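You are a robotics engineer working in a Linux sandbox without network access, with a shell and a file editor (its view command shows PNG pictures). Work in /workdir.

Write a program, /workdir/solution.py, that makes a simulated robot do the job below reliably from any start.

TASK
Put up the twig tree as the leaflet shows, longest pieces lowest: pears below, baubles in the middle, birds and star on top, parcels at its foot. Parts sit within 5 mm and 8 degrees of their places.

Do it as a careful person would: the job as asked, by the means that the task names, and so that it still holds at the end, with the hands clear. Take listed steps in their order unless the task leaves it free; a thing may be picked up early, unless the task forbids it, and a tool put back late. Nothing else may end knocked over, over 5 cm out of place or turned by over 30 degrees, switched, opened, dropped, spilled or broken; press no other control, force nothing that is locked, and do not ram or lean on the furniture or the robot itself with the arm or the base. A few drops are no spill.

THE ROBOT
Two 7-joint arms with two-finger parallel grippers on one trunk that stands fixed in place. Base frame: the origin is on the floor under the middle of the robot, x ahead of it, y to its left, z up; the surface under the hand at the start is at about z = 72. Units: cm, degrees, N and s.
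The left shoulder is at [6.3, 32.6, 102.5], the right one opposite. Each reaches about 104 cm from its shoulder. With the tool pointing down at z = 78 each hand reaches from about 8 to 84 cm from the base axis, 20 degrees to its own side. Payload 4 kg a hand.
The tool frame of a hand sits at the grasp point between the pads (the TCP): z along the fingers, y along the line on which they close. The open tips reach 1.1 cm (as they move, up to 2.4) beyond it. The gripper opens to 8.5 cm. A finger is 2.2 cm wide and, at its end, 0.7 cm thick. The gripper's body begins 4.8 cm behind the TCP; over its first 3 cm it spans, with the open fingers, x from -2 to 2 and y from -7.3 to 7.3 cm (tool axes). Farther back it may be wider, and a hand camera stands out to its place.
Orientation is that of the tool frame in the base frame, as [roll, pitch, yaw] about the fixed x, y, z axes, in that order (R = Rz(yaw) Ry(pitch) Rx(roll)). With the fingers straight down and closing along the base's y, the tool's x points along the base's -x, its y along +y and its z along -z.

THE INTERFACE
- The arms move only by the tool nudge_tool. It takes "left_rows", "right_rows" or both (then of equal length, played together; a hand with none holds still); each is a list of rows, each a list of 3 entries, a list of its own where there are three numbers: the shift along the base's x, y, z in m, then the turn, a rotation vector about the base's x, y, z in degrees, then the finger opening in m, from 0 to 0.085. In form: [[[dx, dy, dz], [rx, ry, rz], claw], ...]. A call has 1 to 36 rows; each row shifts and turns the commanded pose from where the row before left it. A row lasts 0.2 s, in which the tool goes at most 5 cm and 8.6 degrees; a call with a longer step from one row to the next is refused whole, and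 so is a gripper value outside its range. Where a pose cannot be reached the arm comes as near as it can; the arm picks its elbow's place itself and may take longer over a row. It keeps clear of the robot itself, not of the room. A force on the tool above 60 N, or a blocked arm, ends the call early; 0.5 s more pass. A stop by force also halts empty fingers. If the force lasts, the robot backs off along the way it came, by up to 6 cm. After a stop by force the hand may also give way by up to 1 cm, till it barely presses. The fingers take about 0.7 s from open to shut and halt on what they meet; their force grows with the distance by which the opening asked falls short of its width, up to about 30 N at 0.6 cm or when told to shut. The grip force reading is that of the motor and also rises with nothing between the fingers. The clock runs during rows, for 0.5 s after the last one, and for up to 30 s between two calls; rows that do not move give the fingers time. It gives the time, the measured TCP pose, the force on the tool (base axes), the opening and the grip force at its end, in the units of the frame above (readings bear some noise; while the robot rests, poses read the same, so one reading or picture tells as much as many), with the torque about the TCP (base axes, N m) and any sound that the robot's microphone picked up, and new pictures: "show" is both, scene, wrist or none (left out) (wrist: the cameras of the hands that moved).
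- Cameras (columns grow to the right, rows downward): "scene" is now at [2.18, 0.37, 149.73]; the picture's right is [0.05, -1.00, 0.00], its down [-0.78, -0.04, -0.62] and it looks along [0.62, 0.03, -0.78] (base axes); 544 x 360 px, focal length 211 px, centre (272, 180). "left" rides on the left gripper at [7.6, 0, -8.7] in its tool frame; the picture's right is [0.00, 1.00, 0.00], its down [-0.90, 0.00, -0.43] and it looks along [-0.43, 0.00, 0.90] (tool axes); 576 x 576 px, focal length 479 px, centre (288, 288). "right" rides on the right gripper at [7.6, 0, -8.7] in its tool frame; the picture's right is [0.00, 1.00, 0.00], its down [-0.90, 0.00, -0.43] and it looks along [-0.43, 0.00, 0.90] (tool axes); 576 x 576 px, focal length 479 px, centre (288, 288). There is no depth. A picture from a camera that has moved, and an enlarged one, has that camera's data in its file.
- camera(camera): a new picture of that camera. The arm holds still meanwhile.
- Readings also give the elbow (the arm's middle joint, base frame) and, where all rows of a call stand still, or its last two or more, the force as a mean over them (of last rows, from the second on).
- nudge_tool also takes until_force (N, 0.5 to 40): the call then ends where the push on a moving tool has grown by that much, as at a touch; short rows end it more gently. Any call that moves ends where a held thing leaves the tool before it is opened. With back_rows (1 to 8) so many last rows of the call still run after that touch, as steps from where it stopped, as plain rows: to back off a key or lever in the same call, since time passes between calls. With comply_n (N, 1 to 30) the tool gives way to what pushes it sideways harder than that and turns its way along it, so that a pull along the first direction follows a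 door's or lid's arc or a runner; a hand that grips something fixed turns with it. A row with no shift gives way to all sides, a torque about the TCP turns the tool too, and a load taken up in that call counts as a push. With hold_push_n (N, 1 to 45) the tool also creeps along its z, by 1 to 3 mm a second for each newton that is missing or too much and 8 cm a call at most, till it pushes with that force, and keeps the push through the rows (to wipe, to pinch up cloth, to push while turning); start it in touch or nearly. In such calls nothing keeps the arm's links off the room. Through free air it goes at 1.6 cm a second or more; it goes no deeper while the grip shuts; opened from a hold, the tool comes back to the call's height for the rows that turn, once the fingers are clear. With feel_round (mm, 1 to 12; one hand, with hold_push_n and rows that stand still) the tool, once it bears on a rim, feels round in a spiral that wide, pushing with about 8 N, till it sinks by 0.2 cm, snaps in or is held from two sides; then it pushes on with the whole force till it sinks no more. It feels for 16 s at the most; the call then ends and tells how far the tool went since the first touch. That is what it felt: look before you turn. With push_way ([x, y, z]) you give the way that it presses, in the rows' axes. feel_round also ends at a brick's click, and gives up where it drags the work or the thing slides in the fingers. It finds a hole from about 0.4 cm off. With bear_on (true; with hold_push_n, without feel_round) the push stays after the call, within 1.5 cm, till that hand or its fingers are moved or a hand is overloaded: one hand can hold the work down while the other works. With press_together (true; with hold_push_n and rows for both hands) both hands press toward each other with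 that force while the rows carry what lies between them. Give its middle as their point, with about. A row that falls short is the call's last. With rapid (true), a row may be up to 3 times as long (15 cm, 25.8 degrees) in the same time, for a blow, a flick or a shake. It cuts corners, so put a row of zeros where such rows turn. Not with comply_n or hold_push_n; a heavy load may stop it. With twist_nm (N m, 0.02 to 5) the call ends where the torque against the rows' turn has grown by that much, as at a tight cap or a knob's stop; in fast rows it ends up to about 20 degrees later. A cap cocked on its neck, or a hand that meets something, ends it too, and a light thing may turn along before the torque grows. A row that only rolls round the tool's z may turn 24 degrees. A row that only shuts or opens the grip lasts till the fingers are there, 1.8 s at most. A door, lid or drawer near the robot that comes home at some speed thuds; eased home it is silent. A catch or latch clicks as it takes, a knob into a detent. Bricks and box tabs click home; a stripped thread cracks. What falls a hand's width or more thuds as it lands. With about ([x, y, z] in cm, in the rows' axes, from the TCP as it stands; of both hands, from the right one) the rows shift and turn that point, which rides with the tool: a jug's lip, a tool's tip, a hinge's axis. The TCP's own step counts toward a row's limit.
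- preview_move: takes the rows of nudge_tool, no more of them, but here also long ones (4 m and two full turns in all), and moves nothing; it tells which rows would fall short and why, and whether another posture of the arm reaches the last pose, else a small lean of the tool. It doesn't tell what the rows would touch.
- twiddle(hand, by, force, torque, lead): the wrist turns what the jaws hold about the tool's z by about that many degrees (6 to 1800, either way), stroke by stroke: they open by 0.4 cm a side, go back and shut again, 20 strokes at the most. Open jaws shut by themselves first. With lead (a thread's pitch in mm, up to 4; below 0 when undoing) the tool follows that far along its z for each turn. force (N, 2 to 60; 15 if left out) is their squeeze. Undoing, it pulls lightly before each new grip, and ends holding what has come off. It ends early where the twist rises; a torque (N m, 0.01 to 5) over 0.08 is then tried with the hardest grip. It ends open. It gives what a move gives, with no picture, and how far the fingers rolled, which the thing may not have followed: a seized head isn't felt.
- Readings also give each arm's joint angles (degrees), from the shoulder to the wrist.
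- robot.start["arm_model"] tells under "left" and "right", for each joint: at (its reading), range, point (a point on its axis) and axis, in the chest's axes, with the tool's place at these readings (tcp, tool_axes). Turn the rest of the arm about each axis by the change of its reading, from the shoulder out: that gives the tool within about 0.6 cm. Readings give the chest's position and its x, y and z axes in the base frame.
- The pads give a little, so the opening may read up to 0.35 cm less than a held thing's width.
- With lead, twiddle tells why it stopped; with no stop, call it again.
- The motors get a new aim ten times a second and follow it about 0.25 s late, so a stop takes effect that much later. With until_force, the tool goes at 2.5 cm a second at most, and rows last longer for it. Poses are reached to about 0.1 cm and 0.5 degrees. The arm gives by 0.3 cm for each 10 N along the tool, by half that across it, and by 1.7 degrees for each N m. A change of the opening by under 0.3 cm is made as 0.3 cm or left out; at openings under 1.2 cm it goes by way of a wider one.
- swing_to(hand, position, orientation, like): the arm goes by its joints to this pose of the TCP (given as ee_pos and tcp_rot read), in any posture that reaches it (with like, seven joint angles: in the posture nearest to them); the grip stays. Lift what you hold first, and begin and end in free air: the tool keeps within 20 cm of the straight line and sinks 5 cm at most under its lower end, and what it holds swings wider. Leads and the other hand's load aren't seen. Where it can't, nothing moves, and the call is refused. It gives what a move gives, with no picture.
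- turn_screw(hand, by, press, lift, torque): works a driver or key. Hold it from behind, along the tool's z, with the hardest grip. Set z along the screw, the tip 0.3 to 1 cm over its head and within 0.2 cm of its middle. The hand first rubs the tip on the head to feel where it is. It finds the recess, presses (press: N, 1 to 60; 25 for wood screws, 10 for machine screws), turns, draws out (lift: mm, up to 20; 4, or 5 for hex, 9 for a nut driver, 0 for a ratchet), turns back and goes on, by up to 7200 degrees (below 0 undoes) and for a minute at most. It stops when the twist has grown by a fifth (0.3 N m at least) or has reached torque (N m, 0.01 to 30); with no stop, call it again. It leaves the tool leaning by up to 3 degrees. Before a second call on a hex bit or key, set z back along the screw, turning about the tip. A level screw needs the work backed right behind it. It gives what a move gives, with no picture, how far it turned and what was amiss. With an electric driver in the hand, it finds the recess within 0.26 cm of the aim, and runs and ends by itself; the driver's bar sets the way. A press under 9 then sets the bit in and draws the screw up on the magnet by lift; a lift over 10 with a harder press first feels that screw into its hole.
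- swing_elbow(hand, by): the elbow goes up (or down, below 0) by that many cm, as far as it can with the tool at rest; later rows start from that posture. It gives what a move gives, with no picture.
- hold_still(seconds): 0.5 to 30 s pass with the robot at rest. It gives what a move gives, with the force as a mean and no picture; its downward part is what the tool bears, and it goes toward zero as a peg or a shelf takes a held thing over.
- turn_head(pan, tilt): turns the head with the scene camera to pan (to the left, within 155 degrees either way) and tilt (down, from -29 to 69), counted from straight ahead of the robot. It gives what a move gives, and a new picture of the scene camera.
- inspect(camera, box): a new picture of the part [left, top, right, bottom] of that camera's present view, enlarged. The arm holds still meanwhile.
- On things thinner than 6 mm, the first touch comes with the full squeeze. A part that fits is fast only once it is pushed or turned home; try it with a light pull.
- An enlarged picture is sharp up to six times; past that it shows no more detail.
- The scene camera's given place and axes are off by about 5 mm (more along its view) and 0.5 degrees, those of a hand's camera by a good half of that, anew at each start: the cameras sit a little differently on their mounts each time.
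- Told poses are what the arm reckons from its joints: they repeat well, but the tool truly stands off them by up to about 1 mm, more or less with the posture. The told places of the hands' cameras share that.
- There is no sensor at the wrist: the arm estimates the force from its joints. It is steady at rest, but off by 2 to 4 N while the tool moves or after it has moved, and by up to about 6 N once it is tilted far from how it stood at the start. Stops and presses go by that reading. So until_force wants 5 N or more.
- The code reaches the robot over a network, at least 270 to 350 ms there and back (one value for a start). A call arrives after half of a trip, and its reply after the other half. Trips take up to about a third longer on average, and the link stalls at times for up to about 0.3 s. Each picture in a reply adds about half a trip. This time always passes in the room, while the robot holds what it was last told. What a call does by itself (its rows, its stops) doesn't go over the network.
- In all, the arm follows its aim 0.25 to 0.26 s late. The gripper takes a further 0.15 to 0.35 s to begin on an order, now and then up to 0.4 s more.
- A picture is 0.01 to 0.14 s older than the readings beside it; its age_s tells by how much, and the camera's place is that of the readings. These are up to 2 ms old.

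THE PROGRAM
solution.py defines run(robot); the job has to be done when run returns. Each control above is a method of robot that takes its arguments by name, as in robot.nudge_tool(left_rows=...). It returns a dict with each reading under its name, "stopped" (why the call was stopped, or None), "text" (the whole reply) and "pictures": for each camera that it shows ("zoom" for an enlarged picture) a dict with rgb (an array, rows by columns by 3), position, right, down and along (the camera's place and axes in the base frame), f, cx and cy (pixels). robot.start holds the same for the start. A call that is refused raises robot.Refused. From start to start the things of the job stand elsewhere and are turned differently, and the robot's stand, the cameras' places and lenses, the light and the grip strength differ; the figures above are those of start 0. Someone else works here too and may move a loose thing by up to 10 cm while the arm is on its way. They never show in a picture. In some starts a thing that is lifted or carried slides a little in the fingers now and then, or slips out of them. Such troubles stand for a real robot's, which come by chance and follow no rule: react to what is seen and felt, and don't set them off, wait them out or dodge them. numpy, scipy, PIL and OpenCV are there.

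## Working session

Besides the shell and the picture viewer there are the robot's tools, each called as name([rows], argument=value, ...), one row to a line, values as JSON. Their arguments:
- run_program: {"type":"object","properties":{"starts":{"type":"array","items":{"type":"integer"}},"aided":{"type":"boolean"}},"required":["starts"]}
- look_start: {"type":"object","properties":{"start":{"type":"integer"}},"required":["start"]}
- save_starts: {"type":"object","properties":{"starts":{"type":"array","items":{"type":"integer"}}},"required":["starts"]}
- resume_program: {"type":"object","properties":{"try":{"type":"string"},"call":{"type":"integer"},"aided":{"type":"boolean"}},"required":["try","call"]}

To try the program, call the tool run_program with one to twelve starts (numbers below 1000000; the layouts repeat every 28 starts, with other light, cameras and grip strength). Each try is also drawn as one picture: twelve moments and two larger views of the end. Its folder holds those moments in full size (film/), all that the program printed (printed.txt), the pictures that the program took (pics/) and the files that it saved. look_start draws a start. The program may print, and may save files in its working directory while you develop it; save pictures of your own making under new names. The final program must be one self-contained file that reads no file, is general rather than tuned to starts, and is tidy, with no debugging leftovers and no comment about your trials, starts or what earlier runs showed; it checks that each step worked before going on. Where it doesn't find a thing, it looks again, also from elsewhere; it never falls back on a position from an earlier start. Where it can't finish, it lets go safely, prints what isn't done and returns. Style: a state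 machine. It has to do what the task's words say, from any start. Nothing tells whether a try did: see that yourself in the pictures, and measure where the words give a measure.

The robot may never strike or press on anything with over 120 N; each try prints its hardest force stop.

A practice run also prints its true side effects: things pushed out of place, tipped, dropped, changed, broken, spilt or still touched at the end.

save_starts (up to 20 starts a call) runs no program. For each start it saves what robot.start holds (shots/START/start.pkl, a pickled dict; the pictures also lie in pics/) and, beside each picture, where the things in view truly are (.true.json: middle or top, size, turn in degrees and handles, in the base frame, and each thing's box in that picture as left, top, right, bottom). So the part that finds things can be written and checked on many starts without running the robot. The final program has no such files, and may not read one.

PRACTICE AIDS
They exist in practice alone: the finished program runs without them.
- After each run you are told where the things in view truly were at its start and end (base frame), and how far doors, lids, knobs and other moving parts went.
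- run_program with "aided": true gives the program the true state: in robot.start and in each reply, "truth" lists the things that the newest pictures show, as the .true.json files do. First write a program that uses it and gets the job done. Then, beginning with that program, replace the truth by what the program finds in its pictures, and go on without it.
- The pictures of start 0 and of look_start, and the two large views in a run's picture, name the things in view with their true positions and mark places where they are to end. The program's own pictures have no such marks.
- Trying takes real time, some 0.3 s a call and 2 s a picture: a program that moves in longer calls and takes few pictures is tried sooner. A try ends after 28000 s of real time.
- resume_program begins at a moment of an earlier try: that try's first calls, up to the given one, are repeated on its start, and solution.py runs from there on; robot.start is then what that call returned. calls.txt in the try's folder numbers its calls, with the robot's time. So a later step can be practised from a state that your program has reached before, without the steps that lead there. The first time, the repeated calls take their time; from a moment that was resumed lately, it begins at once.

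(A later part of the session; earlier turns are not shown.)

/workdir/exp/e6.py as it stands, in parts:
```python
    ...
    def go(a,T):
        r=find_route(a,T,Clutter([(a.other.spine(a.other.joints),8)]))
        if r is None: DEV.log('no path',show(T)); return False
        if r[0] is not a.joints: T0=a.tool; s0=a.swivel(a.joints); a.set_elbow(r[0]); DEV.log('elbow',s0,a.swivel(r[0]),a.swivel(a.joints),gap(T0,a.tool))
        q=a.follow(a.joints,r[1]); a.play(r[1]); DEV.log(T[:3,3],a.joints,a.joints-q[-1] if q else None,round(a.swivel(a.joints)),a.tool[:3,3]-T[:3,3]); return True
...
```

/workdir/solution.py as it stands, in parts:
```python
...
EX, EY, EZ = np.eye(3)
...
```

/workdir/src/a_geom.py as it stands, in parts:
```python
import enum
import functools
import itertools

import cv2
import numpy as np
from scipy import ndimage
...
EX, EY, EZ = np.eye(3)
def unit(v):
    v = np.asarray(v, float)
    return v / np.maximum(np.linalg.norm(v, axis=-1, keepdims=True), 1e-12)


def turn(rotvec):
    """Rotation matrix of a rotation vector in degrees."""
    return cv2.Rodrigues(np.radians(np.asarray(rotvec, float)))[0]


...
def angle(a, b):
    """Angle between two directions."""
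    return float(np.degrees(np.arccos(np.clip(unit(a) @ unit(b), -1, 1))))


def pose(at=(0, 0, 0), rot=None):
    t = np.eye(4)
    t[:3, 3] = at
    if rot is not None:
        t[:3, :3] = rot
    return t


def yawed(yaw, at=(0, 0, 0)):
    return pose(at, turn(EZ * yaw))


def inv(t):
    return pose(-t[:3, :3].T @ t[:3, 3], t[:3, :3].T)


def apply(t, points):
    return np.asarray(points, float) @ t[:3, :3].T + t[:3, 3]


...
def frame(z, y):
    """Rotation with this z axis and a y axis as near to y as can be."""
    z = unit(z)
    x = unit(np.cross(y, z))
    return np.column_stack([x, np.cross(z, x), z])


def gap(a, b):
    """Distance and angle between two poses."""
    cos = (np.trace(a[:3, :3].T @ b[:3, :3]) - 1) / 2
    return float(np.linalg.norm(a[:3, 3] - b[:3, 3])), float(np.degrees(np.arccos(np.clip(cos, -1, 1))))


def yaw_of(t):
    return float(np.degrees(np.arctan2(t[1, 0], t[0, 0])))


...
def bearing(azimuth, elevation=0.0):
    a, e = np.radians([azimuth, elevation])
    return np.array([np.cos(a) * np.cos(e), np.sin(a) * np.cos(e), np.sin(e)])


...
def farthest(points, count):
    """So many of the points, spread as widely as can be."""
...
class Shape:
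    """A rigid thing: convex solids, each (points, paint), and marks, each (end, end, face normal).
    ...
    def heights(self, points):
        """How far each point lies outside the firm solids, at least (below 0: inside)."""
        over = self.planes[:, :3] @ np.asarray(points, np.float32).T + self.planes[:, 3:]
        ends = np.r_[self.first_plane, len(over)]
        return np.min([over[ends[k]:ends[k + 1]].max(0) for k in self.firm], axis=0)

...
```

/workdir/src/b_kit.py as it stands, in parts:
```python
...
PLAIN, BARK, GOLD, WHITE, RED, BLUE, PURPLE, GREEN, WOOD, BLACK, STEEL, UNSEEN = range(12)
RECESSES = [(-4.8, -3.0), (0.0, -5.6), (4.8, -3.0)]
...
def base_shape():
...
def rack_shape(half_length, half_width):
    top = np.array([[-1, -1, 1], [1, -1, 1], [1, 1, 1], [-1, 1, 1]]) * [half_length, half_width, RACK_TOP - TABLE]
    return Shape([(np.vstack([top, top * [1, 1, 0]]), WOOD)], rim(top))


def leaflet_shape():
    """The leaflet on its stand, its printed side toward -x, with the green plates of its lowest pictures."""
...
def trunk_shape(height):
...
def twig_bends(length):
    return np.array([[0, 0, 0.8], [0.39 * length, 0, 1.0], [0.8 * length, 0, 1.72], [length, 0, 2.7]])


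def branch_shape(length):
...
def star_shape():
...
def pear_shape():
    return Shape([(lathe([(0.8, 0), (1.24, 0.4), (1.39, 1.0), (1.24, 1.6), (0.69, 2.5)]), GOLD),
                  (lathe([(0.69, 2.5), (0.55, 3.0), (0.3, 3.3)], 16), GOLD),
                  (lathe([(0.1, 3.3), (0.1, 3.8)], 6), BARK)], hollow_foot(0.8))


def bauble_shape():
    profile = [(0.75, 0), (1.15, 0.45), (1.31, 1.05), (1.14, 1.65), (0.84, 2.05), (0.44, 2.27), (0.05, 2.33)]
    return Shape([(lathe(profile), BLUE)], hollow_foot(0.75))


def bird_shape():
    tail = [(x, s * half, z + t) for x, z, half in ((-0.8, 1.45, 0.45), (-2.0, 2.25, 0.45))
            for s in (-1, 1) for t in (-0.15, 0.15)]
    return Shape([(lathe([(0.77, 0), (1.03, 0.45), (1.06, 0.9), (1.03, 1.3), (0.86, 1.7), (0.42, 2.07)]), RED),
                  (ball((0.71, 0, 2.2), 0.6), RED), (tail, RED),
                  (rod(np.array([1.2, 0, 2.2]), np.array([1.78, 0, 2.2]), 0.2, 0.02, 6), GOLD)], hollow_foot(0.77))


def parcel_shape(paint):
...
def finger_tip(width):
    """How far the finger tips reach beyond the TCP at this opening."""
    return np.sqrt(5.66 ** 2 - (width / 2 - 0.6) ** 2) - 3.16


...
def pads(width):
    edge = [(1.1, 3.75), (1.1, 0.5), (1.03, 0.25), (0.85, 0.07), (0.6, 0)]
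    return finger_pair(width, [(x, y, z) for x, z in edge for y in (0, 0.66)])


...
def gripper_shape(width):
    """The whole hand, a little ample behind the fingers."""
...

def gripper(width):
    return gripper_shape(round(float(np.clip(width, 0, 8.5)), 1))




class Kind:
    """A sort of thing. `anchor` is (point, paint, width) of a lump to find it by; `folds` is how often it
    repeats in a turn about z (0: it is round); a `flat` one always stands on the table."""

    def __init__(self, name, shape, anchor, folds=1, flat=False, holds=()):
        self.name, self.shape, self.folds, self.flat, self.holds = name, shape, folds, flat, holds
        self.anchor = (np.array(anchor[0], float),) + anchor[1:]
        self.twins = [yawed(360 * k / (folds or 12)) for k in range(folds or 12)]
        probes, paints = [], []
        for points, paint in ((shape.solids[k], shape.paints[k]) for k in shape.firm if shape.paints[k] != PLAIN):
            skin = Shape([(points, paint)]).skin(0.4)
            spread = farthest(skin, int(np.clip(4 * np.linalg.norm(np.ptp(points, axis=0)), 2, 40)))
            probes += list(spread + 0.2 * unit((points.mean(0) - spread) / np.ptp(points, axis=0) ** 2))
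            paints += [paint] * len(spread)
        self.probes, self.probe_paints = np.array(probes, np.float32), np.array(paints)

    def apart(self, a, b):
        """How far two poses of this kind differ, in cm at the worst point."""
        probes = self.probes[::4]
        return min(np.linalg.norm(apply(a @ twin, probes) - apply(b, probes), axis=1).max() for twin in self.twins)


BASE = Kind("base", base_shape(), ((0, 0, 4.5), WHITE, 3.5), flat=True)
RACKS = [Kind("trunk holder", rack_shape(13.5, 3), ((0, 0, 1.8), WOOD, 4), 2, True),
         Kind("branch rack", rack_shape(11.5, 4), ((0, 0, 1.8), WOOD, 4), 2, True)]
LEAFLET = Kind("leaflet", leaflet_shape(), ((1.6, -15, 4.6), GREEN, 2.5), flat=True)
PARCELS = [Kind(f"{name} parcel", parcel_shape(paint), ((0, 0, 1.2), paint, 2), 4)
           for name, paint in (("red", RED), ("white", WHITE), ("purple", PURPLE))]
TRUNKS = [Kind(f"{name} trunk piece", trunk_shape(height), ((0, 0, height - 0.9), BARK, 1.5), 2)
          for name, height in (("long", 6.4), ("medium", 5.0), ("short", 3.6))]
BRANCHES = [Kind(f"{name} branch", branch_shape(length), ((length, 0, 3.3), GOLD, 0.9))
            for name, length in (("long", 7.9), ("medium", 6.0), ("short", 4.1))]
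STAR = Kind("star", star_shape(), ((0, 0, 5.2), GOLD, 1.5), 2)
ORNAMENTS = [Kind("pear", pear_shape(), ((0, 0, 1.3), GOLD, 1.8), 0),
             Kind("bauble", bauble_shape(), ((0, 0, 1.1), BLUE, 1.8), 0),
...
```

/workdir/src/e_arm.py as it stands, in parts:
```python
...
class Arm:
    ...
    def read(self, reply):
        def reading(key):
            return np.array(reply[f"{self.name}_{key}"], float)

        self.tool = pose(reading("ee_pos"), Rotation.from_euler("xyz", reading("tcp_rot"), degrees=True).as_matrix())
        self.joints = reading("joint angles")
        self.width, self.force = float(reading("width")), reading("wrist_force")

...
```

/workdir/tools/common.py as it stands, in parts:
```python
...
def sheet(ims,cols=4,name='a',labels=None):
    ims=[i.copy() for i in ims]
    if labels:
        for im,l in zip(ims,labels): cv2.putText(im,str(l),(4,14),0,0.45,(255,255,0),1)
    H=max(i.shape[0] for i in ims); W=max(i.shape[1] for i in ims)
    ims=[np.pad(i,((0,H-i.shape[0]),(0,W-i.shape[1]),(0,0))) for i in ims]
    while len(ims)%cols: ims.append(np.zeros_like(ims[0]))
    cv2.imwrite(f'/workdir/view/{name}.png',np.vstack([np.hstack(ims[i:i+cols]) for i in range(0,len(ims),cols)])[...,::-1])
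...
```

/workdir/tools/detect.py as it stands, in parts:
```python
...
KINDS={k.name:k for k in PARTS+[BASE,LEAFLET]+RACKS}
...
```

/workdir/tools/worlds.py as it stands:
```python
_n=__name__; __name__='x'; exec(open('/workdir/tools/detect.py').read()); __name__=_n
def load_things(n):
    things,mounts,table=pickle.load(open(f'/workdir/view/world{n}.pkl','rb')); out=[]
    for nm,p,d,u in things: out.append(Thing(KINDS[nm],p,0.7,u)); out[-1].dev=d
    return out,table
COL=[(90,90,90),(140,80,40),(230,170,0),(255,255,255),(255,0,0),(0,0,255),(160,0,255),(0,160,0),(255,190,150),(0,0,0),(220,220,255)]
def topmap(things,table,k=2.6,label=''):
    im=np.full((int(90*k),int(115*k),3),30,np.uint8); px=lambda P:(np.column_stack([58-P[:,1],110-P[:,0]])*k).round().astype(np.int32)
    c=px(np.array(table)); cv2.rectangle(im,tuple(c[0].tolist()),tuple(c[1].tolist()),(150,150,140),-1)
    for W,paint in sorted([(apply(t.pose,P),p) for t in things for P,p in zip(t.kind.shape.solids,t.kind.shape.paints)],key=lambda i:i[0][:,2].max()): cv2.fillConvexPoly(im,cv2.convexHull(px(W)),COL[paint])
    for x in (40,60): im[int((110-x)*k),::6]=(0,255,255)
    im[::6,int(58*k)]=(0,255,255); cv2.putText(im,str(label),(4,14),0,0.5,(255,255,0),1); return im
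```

```bash
cd /workdir && cat > /tmp/maps.py <<'E'
exec(open('/workdir/tools/worlds.py').read())
ims=[]
for n in range(28):
    th,tb=load_things(n); ims.append(topmap(th,tb,2.2,n))
sheet(ims,7)
for n in range(28):
    th,tb=load_things(n)
    b=[t for t in th if t.kind is BASE][0]
    print(n,b.pose[:2,3].round(0),round(yaw_of(b.pose)),'tilts', ' '.join(f"{t.kind.name.split()[0][0]}{t.kind.name.split()[-1][:2]}:{angle(t.pose[:3,2],EZ):.0f}" for t in th if angle(t.pose[:3,2],EZ)>8))
E
python3 /tmp/maps.py
```

```text
0 [65. 13.] -92 tilts sbr:90 sbr:91 mbr:91 lbr:26 mbr:42 lbr:27 lpi:90
1 [43.  7.] 158 tilts lbr:27 sbr:91 mbr:44 sbr:91 lbr:27
2 [58. -1.] -85 tilts mbr:90 sbr:87 sbr:91 mbr:44 lbr:26 lbr:26
3 [47. -8.] -3 tilts mbr:91 sbr:91 sbr:90 lbr:27 mbr:43 lbr:27
4 [67.  5.] -87 tilts lbr:26 sbr:91 mbr:44 lbr:26 mbr:91 sbr:91 sst:72
5 [68.  3.] 34 tilts lbr:27 lbr:26 sbr:91 mbr:34 sbr:91 mbr:43
6 [65.  3.] 114 tilts sst:79 sbr:90 lbr:26 sbr:90 lbr:26 mbr:91 mbr:43
7 [71. -6.] -87 tilts sbr:90 sbr:120 lbr:26 lbr:27 mbr:43 mbr:90
8 [61. -1.] -80 tilts sbr:91 sbr:90 mbr:44 lbr:27 lbr:26
9 [61.  2.] -98 tilts bba:108 mbr:25 sbr:90 sbr:90 lbr:27 mbr:42 lbr:26
10 [61. 11.] -87 tilts sbr:91 lbr:26 mbr:44 sbr:91 lbr:26 mbr:41
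11 [69.  9.] -6 tilts mbr:56 sbr:90 sbr:21 lbr:26 lbr:26 mbr:43
12 [59.  6.] -92 tilts sbr:91 lbr:152 lbr:90 sbr:91 mbr:42 mbr:91
13 [58. -6.] -6 tilts mbr:54 sbr:91 lbr:43 lbr:27 sbr:91 mbr:43
14 [72.  6.] -6 tilts mbr:9 sbr:91 mbr:90 lbr:26 lbr:26 sbr:91
15 [61.  9.] 68 tilts mbr:23 sbr:90 lbr:27 sbr:90 mbr:91 lbr:26
16 [74. 10.] 90 tilts sbr:91 sst:93 lbr:122 lbr:26 mbr:44 sbr:85 mbr:41
17 [57.  8.] 62 tilts lbr:24 sbr:91 mbr:91 mbr:42
18 [73. -9.] -179 tilts sbr:120 lbr:26 mbr:89 lbr:26 sbr:91 mbr:42
19 [71.  3.] -93 tilts sst:79 mbr:43 sbr:91 lbr:26 mbr:91 sbr:91
20 [67. -5.] -90 tilts sbr:91 sbr:87 lbr:91 lbr:26 mbr:43 mbr:91
21 [60. -7.] -90 tilts sbr:91 sbr:91 mbr:91 mbr:43 lbr:26 lbr:26
22 [61. 15.] 0 tilts sbr:90 lbr:27 lbr:26 sbr:91 mbr:42
23 [63.  2.] -89 tilts ppe:116 sbr:76 mbr:91 lbr:26 lbr:27 mbr:42 sbr:91 lpi:91
24 [52. -0.] 175 tilts sbr:46 mbr:42 lbr:27 sbr:91 mbr:90 lbr:26
25 [65.  7.] 26 tilts sbr:91 mbr:91 lbr:27 sbr:91 mbr:42
26 [59. -1.] 54 tilts mbr:91 sbr:90 lbr:44 lbr:27 sbr:91 mbr:42
27 [63. -7.] -177 tilts sbr:91 mbr:65 lbr:26 sbr:90 lbr:26 mbr:43
```

View /workdir/view/a.png

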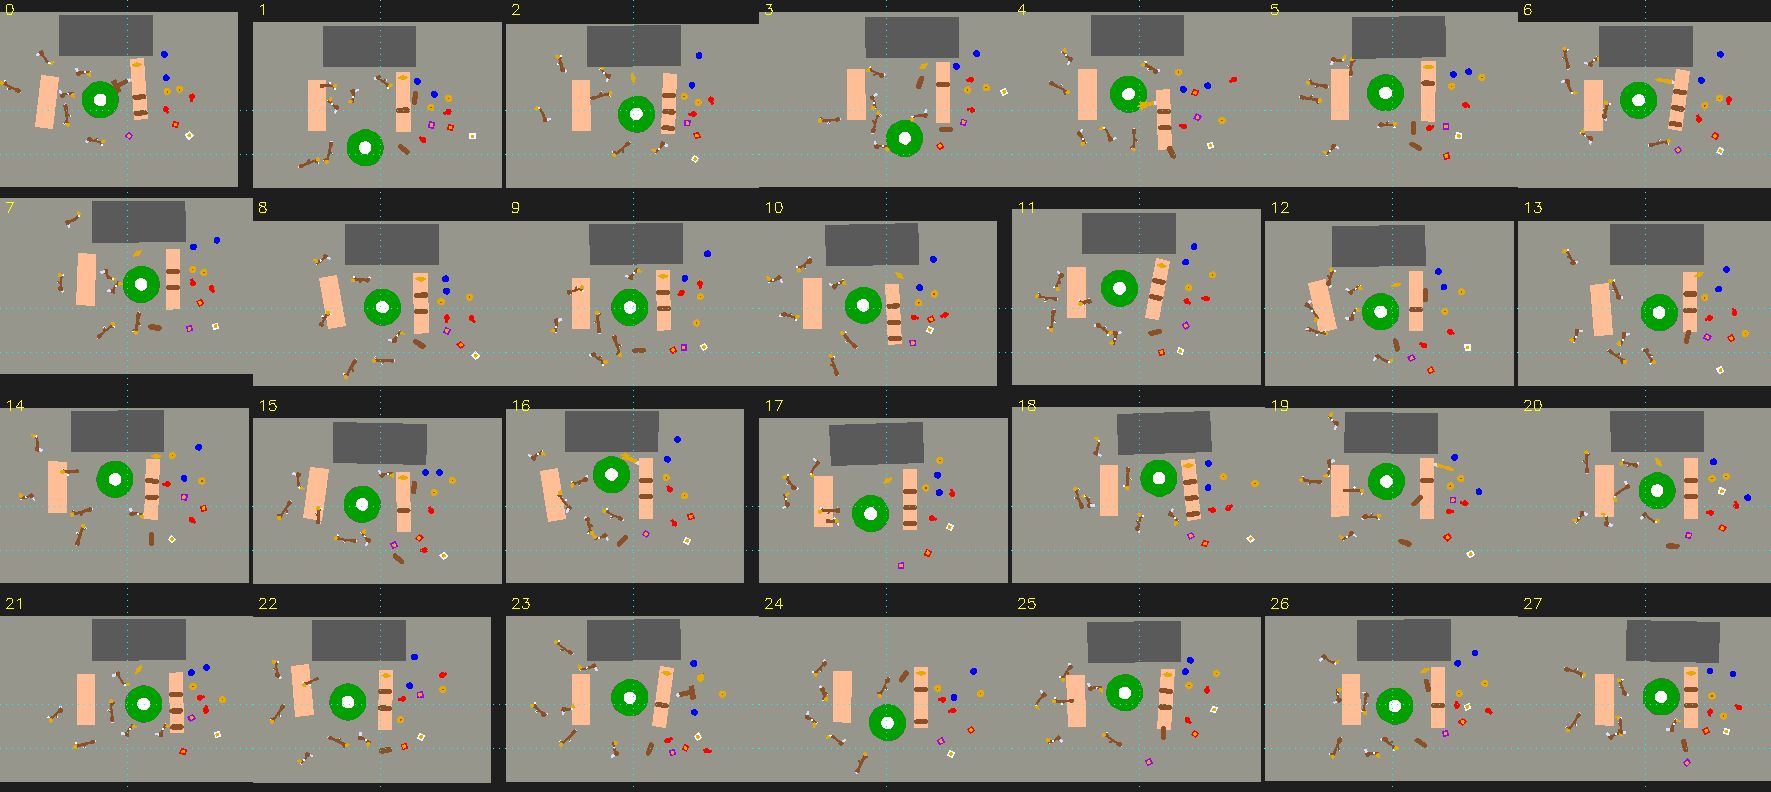

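View /workdir/start0/pics/000_scene.png

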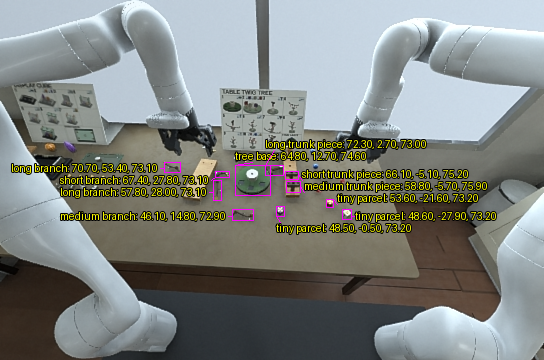

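```bash
cd /workdir && python3 - <<'E'
import re
p='src/b_kit.py'; s=open(p).read()
i=s.index('def gripper(width):')
s=s[:i]+'''def gripper(width):
    return gripper_shape(round(float(np.clip(width, 0, 8.5)), 1))


# ---------------------------------------------------------------------------
# The kinds of things, how each may be held, and the steps of the leaflet.
# ---------------------------------------------------------------------------

class Hold(NamedTuple):
    """The tool's pose in a thing's frame, and the width between the pads. By a `firm` hold a part is seated."""

    tool: np.ndarray
    width: float
    cost: float = 0.0
    firm: bool = True

    @property
    def gape(self):
        """The opening with which the fingers come and go."""
        return self.width + 1.4


def pinches(spot, axis, width, depths, asides=(0,), cost=0.0, firm=True):
    """Holds from all round that close along an axis. The tips reach past the spot by one of the `depths`
    (best the first), and the pads' middle lies off it by one of the `asides`."""
    across = unit(np.cross(axis, (0.0, 1.0, 0.0) if abs(axis[1]) < 0.5 else EX))
    return [Hold(pose(spot, frame(turn(np.multiply(axis, swing)) @ across, np.multiply(axis, flip)))
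                 @ pose((aside, 0, depth - finger_tip(width))), width, cost + 2 * (depths[0] - depth) + abs(aside), firm)
            for swing in range(0, 360, 15) for flip in (1, -1) for depth in depths for aside in asides]


def parcel_holds():
    return (pinches((0, 0, 1.5), EY, 2.4, (0.6, 0.3), (0, -0.5, 0.5))
            + pinches((0, 0, 1.2), EZ, 2.4, (0.5,), cost=2, firm=False))


def stem_holds(height, width):
    """Holds on a trunk piece's or the star's stem and peg, to hand it over by."""
    return sum((pinches((0, 0, z), axis, wide, (0.6, 0.35), cost=cost, firm=False) for axis in (EX, EY)
                for z, wide, cost in ((height, width, 0.3), (-0.8, 1.0, 0.8), (-1.25, 1.0, 1.2))), [])


def trunk_holds(height):
    return pinches((0, 0, height - 0.8), EY, 1.92, (0.8, 0.5)) + stem_holds(min(1.3, height - 3.2), 1.84)


def star_holds():
    return pinches((0, 0, 4.4), EY, 1.2, (2.0, 1.6)) + stem_holds(1.6, 1.2)


def branch_holds(length):
    holds = pinches((0, 0, 0.8), EY, 1.3, (0.6, 0.35), (0, -0.45, 0.45))
    for axis in (EX, EY):
        holds += pinches((0, 0, -1.1), axis, 0.6, (0.6, 0.4), (0, -0.35, 0.35), 0.3, False)
    _, a, b, _ = twig_bends(length)
    for axis in (unit(np.cross(b - a, EY)), EY):
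        holds += pinches((a + b) / 2, axis, 0.7, (0.6, 0.4), cost=1.5, firm=False)
    return holds


def ornament_holds(height, width):
    return pinches((0, 0, height), EY, width, (height - 0.4, height - 0.6), (0, -0.4, 0.4))


def pot_holds():
    return sum((pinches((0, 0, 4.5), bearing(yaw), 5.2, (1.2,)) for yaw in range(0, 180, 15)), [])


class Kind:
    """A sort of thing. `anchor` is (point, paint, width) of a lump to find it by; `folds` is how often it
    repeats in a turn about z (0: it is round); a `flat` one always stands on the table."""

    def __init__(self, name, shape, anchor, holds=(), folds=1, flat=False):
        self.name, self.shape, self.folds, self.flat, self._holds = name, shape, folds, flat, holds
        self.anchor = (np.array(anchor[0], float),) + anchor[1:]
        self.twins = np.array([yawed(360 * k / (folds or 12)) for k in range(folds or 12)])
        probes, paints = [], []
        for points, paint in ((shape.solids[k], shape.paints[k]) for k in shape.firm if shape.paints[k] != PLAIN):
            skin = Shape([(points, paint)]).skin(0.4)
            spread = farthest(skin, int(np.clip(4 * np.linalg.norm(np.ptp(points, axis=0)), 2, 40)))
            probes += list(spread + 0.2 * unit((points.mean(0) - spread) / np.ptp(points, axis=0) ** 2))
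            paints += [paint] * len(spread)
        self.probes, self.probe_paints = np.array(probes, np.float32), np.array(paints)

    @functools.cached_property
    def holds(self):
        """The holds in which the hand touches the thing with its pads alone."""
        return [hold for hold in self._holds
                if gripper(hold.width + 0.2).heights(apply(inv(hold.tool), self.shape.skin(0.4))).min() > 0.02]

    def apart(self, a, b):
        """How far two poses of this kind differ, in cm at the worst point."""
        probes = self.probes[::4]
        return min(np.linalg.norm(apply(a @ twin, probes) - apply(b, probes), axis=1).max() for twin in self.twins)

    def like(self, place, model):
        """Of the poses that look the same as this one, that which is turned most like the model."""
        if not self.folds:
            return pose(place[:3, 3], frame(place[:3, 2], model[:3, 1]))
        return min(place @ self.twins, key=lambda twin: gap(twin, model)[1])


TRUNK_HEIGHTS = {"long": 6.4, "medium": 5.0, "short": 3.6}
BRANCH_LENGTHS = {"long": 7.9, "medium": 6.0, "short": 4.1}
BASE = Kind("base", base_shape(), ((0, 0, 4.5), WHITE, 3.5), pot_holds(), flat=True)
RACKS = [Kind("trunk holder", rack_shape(13.5, 3), ((0, 0, 1.8), WOOD, 4), folds=2, flat=True),
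         Kind("branch rack", rack_shape(11.5, 4), ((0, 0, 1.8), WOOD, 4), folds=2, flat=True)]
LEAFLET = Kind("leaflet", leaflet_shape(), ((1.6, -15, 4.6), GREEN, 2.5), flat=True)
PARCELS = [Kind(f"{name} parcel", parcel_shape(paint), ((0, 0, 1.2), paint, 2), parcel_holds(), 4)
           for name, paint in (("red", RED), ("white", WHITE), ("purple", PURPLE))]
TRUNKS = [Kind(f"{name} trunk piece", trunk_shape(height), ((0, 0, height - 0.9), BARK, 1.5), trunk_holds(height), 2)
          for name, height in TRUNK_HEIGHTS.items()]
BRANCHES = [Kind(f"{name} branch", branch_shape(length), ((length, 0, 3.3), GOLD, 0.9), branch_holds(length))
            for name, length in BRANCH_LENGTHS.items()]
STAR = Kind("star", star_shape(), ((0, 0, 5.2), GOLD, 1.5), star_holds(), 2)
ORNAMENTS = [Kind("pear", pear_shape(), ((0, 0, 1.3), GOLD, 1.8), ornament_holds(1.0, 2.76), 0),
             Kind("bauble", bauble_shape(), ((0, 0, 1.1), BLUE, 1.8), ornament_holds(1.05, 2.6), 0),
             Kind("bird", bird_shape(), ((0, 0, 1.2), RED, 1.6), ornament_holds(1.0, 2.1))]


class Step:
    """A place for a part, `offset` from the part of its parent step; the joint is `depth` deep.
    Steps of the same stage may be taken in any order. `part` is the thing that sits there."""

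    def __init__(self, stage, kind, parent=None, offset=None, depth=0.0):
        self.stage, self.kind, self.parent, self.offset, self.depth = stage, kind, parent, offset, depth
        self.part = None

    @property
    def place(self):
        return (self.parent.part.pose if self.parent.part else self.parent.place) @ self.offset


def leaflet_steps():
    """The base, the parcels, three levels of trunk and branches, the star, and then the ornaments."""
    trunk, offset = Step(1, BASE), pose((0, 0, 5.2))
    steps = [trunk] + [Step(2, kind, trunk, pose((x, y, 1.4)), 0.6) for kind, (x, y) in zip(PARCELS, RECESSES)]
    for level, (height, length) in enumerate(zip(TRUNK_HEIGHTS.values(), BRANCH_LENGTHS.values())):
        trunk, offset = Step(3 + 2 * level, TRUNKS[level], trunk, offset, 1.6), yawed(90, (0, 0, height))
        steps.append(trunk)
        for yaw in (0, 180):
            branch = Step(4 + 2 * level, BRANCHES[level], trunk, yawed(yaw) @ pose((2, 0, height)), 1.8)
            steps += [branch, Step(10 + level, ORNAMENTS[level], branch, pose((length, 0, 3.3)), 1.1)]
    steps.append(Step(9, STAR, trunk, pose((0, 0, TRUNK_HEIGHTS["short"])), 1.6))
    return sorted(steps, key=lambda step: step.stage)
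'''
open(p,'w').write(s)
p='src/a_geom.py'; s=open(p).read()
s=s.replace("import functools\nimport itertools\n","import functools\nimport heapq\nimport itertools\nfrom typing import NamedTuple\n")
open(p,'w').write(s)
E
cat > /tmp/t.py <<'E'
import time; t0=time.time()
exec(open('/workdir/tools/worlds.py').read())
print(time.time()-t0)
for k in KINDS.values():
    t0=time.time(); print(k.name,len(k._holds),len(k.holds),sum(h.firm for h in k.holds),len(k.shape.skin(0.5)) if k is not LEAFLET else 0,round(time.time()-t0,2))
for n in (0,2,5,7,9):
    th,tb=load_things(n)
    for t in th:
        if t.kind in BRANCHES+TRUNKS+[STAR]: print(n,t.kind.name,t.pose[2,:3],t.pose[2,3].round(2),'low',apply(t.pose,t.kind.shape.firm_points)[:,2].min().round(2),apply(t.pose,t.kind.shape.points)[:,2].min().round(2),t.upright)
E
python3 /tmp/t.py
```

```text
1.4862644672393799
red parcel 336 288 288 143 0.05
white parcel 336 288 288 143 0.04
purple parcel 336 288 288 143 0.04
long trunk piece 672 370 84 293 0.08
medium trunk piece 672 374 96 285 0.07
short trunk piece 672 390 96 249 0.07
long branch 1056 604 252 159 0.1
medium branch 1056 608 252 148 0.1
short branch 1056 616 288 125 0.09
star 672 346 76 217 0.08
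pear 288 288 288 96 0.06
bauble 288 288 288 70 0.04
bird 288 288 288 91 0.07
base 576 312 312 2989 0.44
leaflet 0 0 0 0 0.0
trunk holder 0 0 0 1826 0.01
branch rack 0 0 0 1970 0.01
0 star [ 0. -0.  1.] 74.11 low 72.51 72.51 True
0 short trunk piece [-0. -0.  1.] 73.96 low 72.36 72.36 True
0 medium trunk piece [ 0. -0.  1.] 74.08 low 72.48 72.48 True
0 short branch [0.136 0.991 0.001] 72.65 low 71.94 71.63 False
0 short branch [ 0.147  0.989 -0.015] 72.63 low 71.9 71.64 False
0 medium branch [ 0.199 -0.98  -0.019] 72.58 low 71.82 71.66 False
0 long branch [-0.439 -0.013  0.898] 73.44 low 71.74 71.74 False
0 medium branch [-0.491 -0.456  0.742] 73.3 low 71.78 71.74 False
0 long branch [-0.447  0.008  0.895] 73.43 low 71.73 71.73 False
0 long trunk piece [-0.014  1.    -0.007] 72.83 low 71.8 71.8 False
2 long trunk piece [ 0.    -0.001  1.   ] 74.09 low 72.49 72.49 True
2 star [-0.  0.  1.] 73.5 low 71.9 71.9 True
2 short trunk piece [0. 0. 1.] 74.12 low 72.52 72.52 True
2 medium trunk piece [0.001 0.    1.   ] 74.12 low 72.52 72.52 True
2 medium branch [ 0.194 -0.981 -0.006] 72.69 low 71.95 71.77 False
2 short branch [0.136 0.989 0.057] 72.64 low 71.94 71.75 False
2 short branch [ 0.15   0.989 -0.01 ] 72.7 low 71.97 71.73 False
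2 medium branch [-0.484 -0.49   0.725] 73.29 low 71.8 71.69 False
2 long branch [-0.446 -0.013  0.895] 73.52 low 71.82 71.82 False
2 long branch [-0.444 -0.014  0.896] 73.49 low 71.79 71.79 False
5 star [-0.001 -0.     1.   ] 74.15 low 72.55 72.55 True
5 long trunk piece [-0.     0.001  1.   ] 74.1 low 72.5 72.5 True
5 medium trunk piece [0.    0.001 1.   ] 73.52 low 71.92 71.92 True
5 short trunk piece [-0.001 -0.     1.   ] 73.52 low 71.91 71.91 True
5 long branch [-0.45   0.003  0.893] 73.62 low 71.93 71.93 False
5 long branch [-0.443 -0.01   0.896] 73.54 low 71.85 71.85 False
5 short branch [ 0.155  0.988 -0.018] 72.68 low 71.94 71.72 False
5 medium branch [-0.543 -0.098  0.834] 73.51 low 71.89 71.89 False
5 short branch [ 0.239 -0.971 -0.015] 72.71 low 71.94 71.78 False
5 medium branch [-0.501 -0.462  0.732] 73.47 low 71.97 71.85 False
7 long trunk piece [0. 0. 1.] 74.25 low 72.65 72.65 True
7 star [-0.001  0.     1.   ] 73.61 low 72.01 72.01 True
7 short trunk piece [-0.001  0.     1.   ] 74.26 low 72.66 72.66 True
7 medium trunk piece [-0.  0.  1.] 73.54 low 71.94 71.94 True
7 short branch [ 0.16   0.987 -0.005] 72.85 low 72.12 71.94 False
7 short branch [ 0.216 -0.842 -0.495] 73.49 low 72.11 71.95 False
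7 long branch [-0.439  0.009  0.898] 73.57 low 71.87 71.87 False
7 long branch [-0.446  0.004  0.895] 73.56 low 71.87 71.87 False
7 medium branch [-0.49  -0.466  0.737] 73.39 low 71.88 71.81 False
7 medium branch [ 0.188 -0.982  0.006] 72.86 low 72.13 71.94 False
9 short trunk piece [-0. -0.  1.] 74.13 low 72.53 72.53 True
9 star [0. 0. 1.] 74.16 low 72.56 72.56 True
9 medium trunk piece [-0.  0.  1.] 73.43 low 71.83 71.83 True
9 long trunk piece [-0.001 -0.     1.   ] 74.14 low 72.54 72.54 True
9 medium branch [-0.086 -0.407  0.909] 73.96 low 72.23 72.23 False
9 short branch [ 0.174  0.985 -0.008] 72.73 low 71.99 71.88 False
9 short branch [0.156 0.988 0.   ] 72.65 low 71.93 71.73 False
9 long branch [-0.454 -0.005  0.891] 73.47 low 71.78 71.75 False
9 medium branch [-0.493 -0.454  0.743] 73.32 low 71.8 71.76 False
9 long branch [-0.44  -0.01   0.898] 73.48 low 71.78 71.78 False
```

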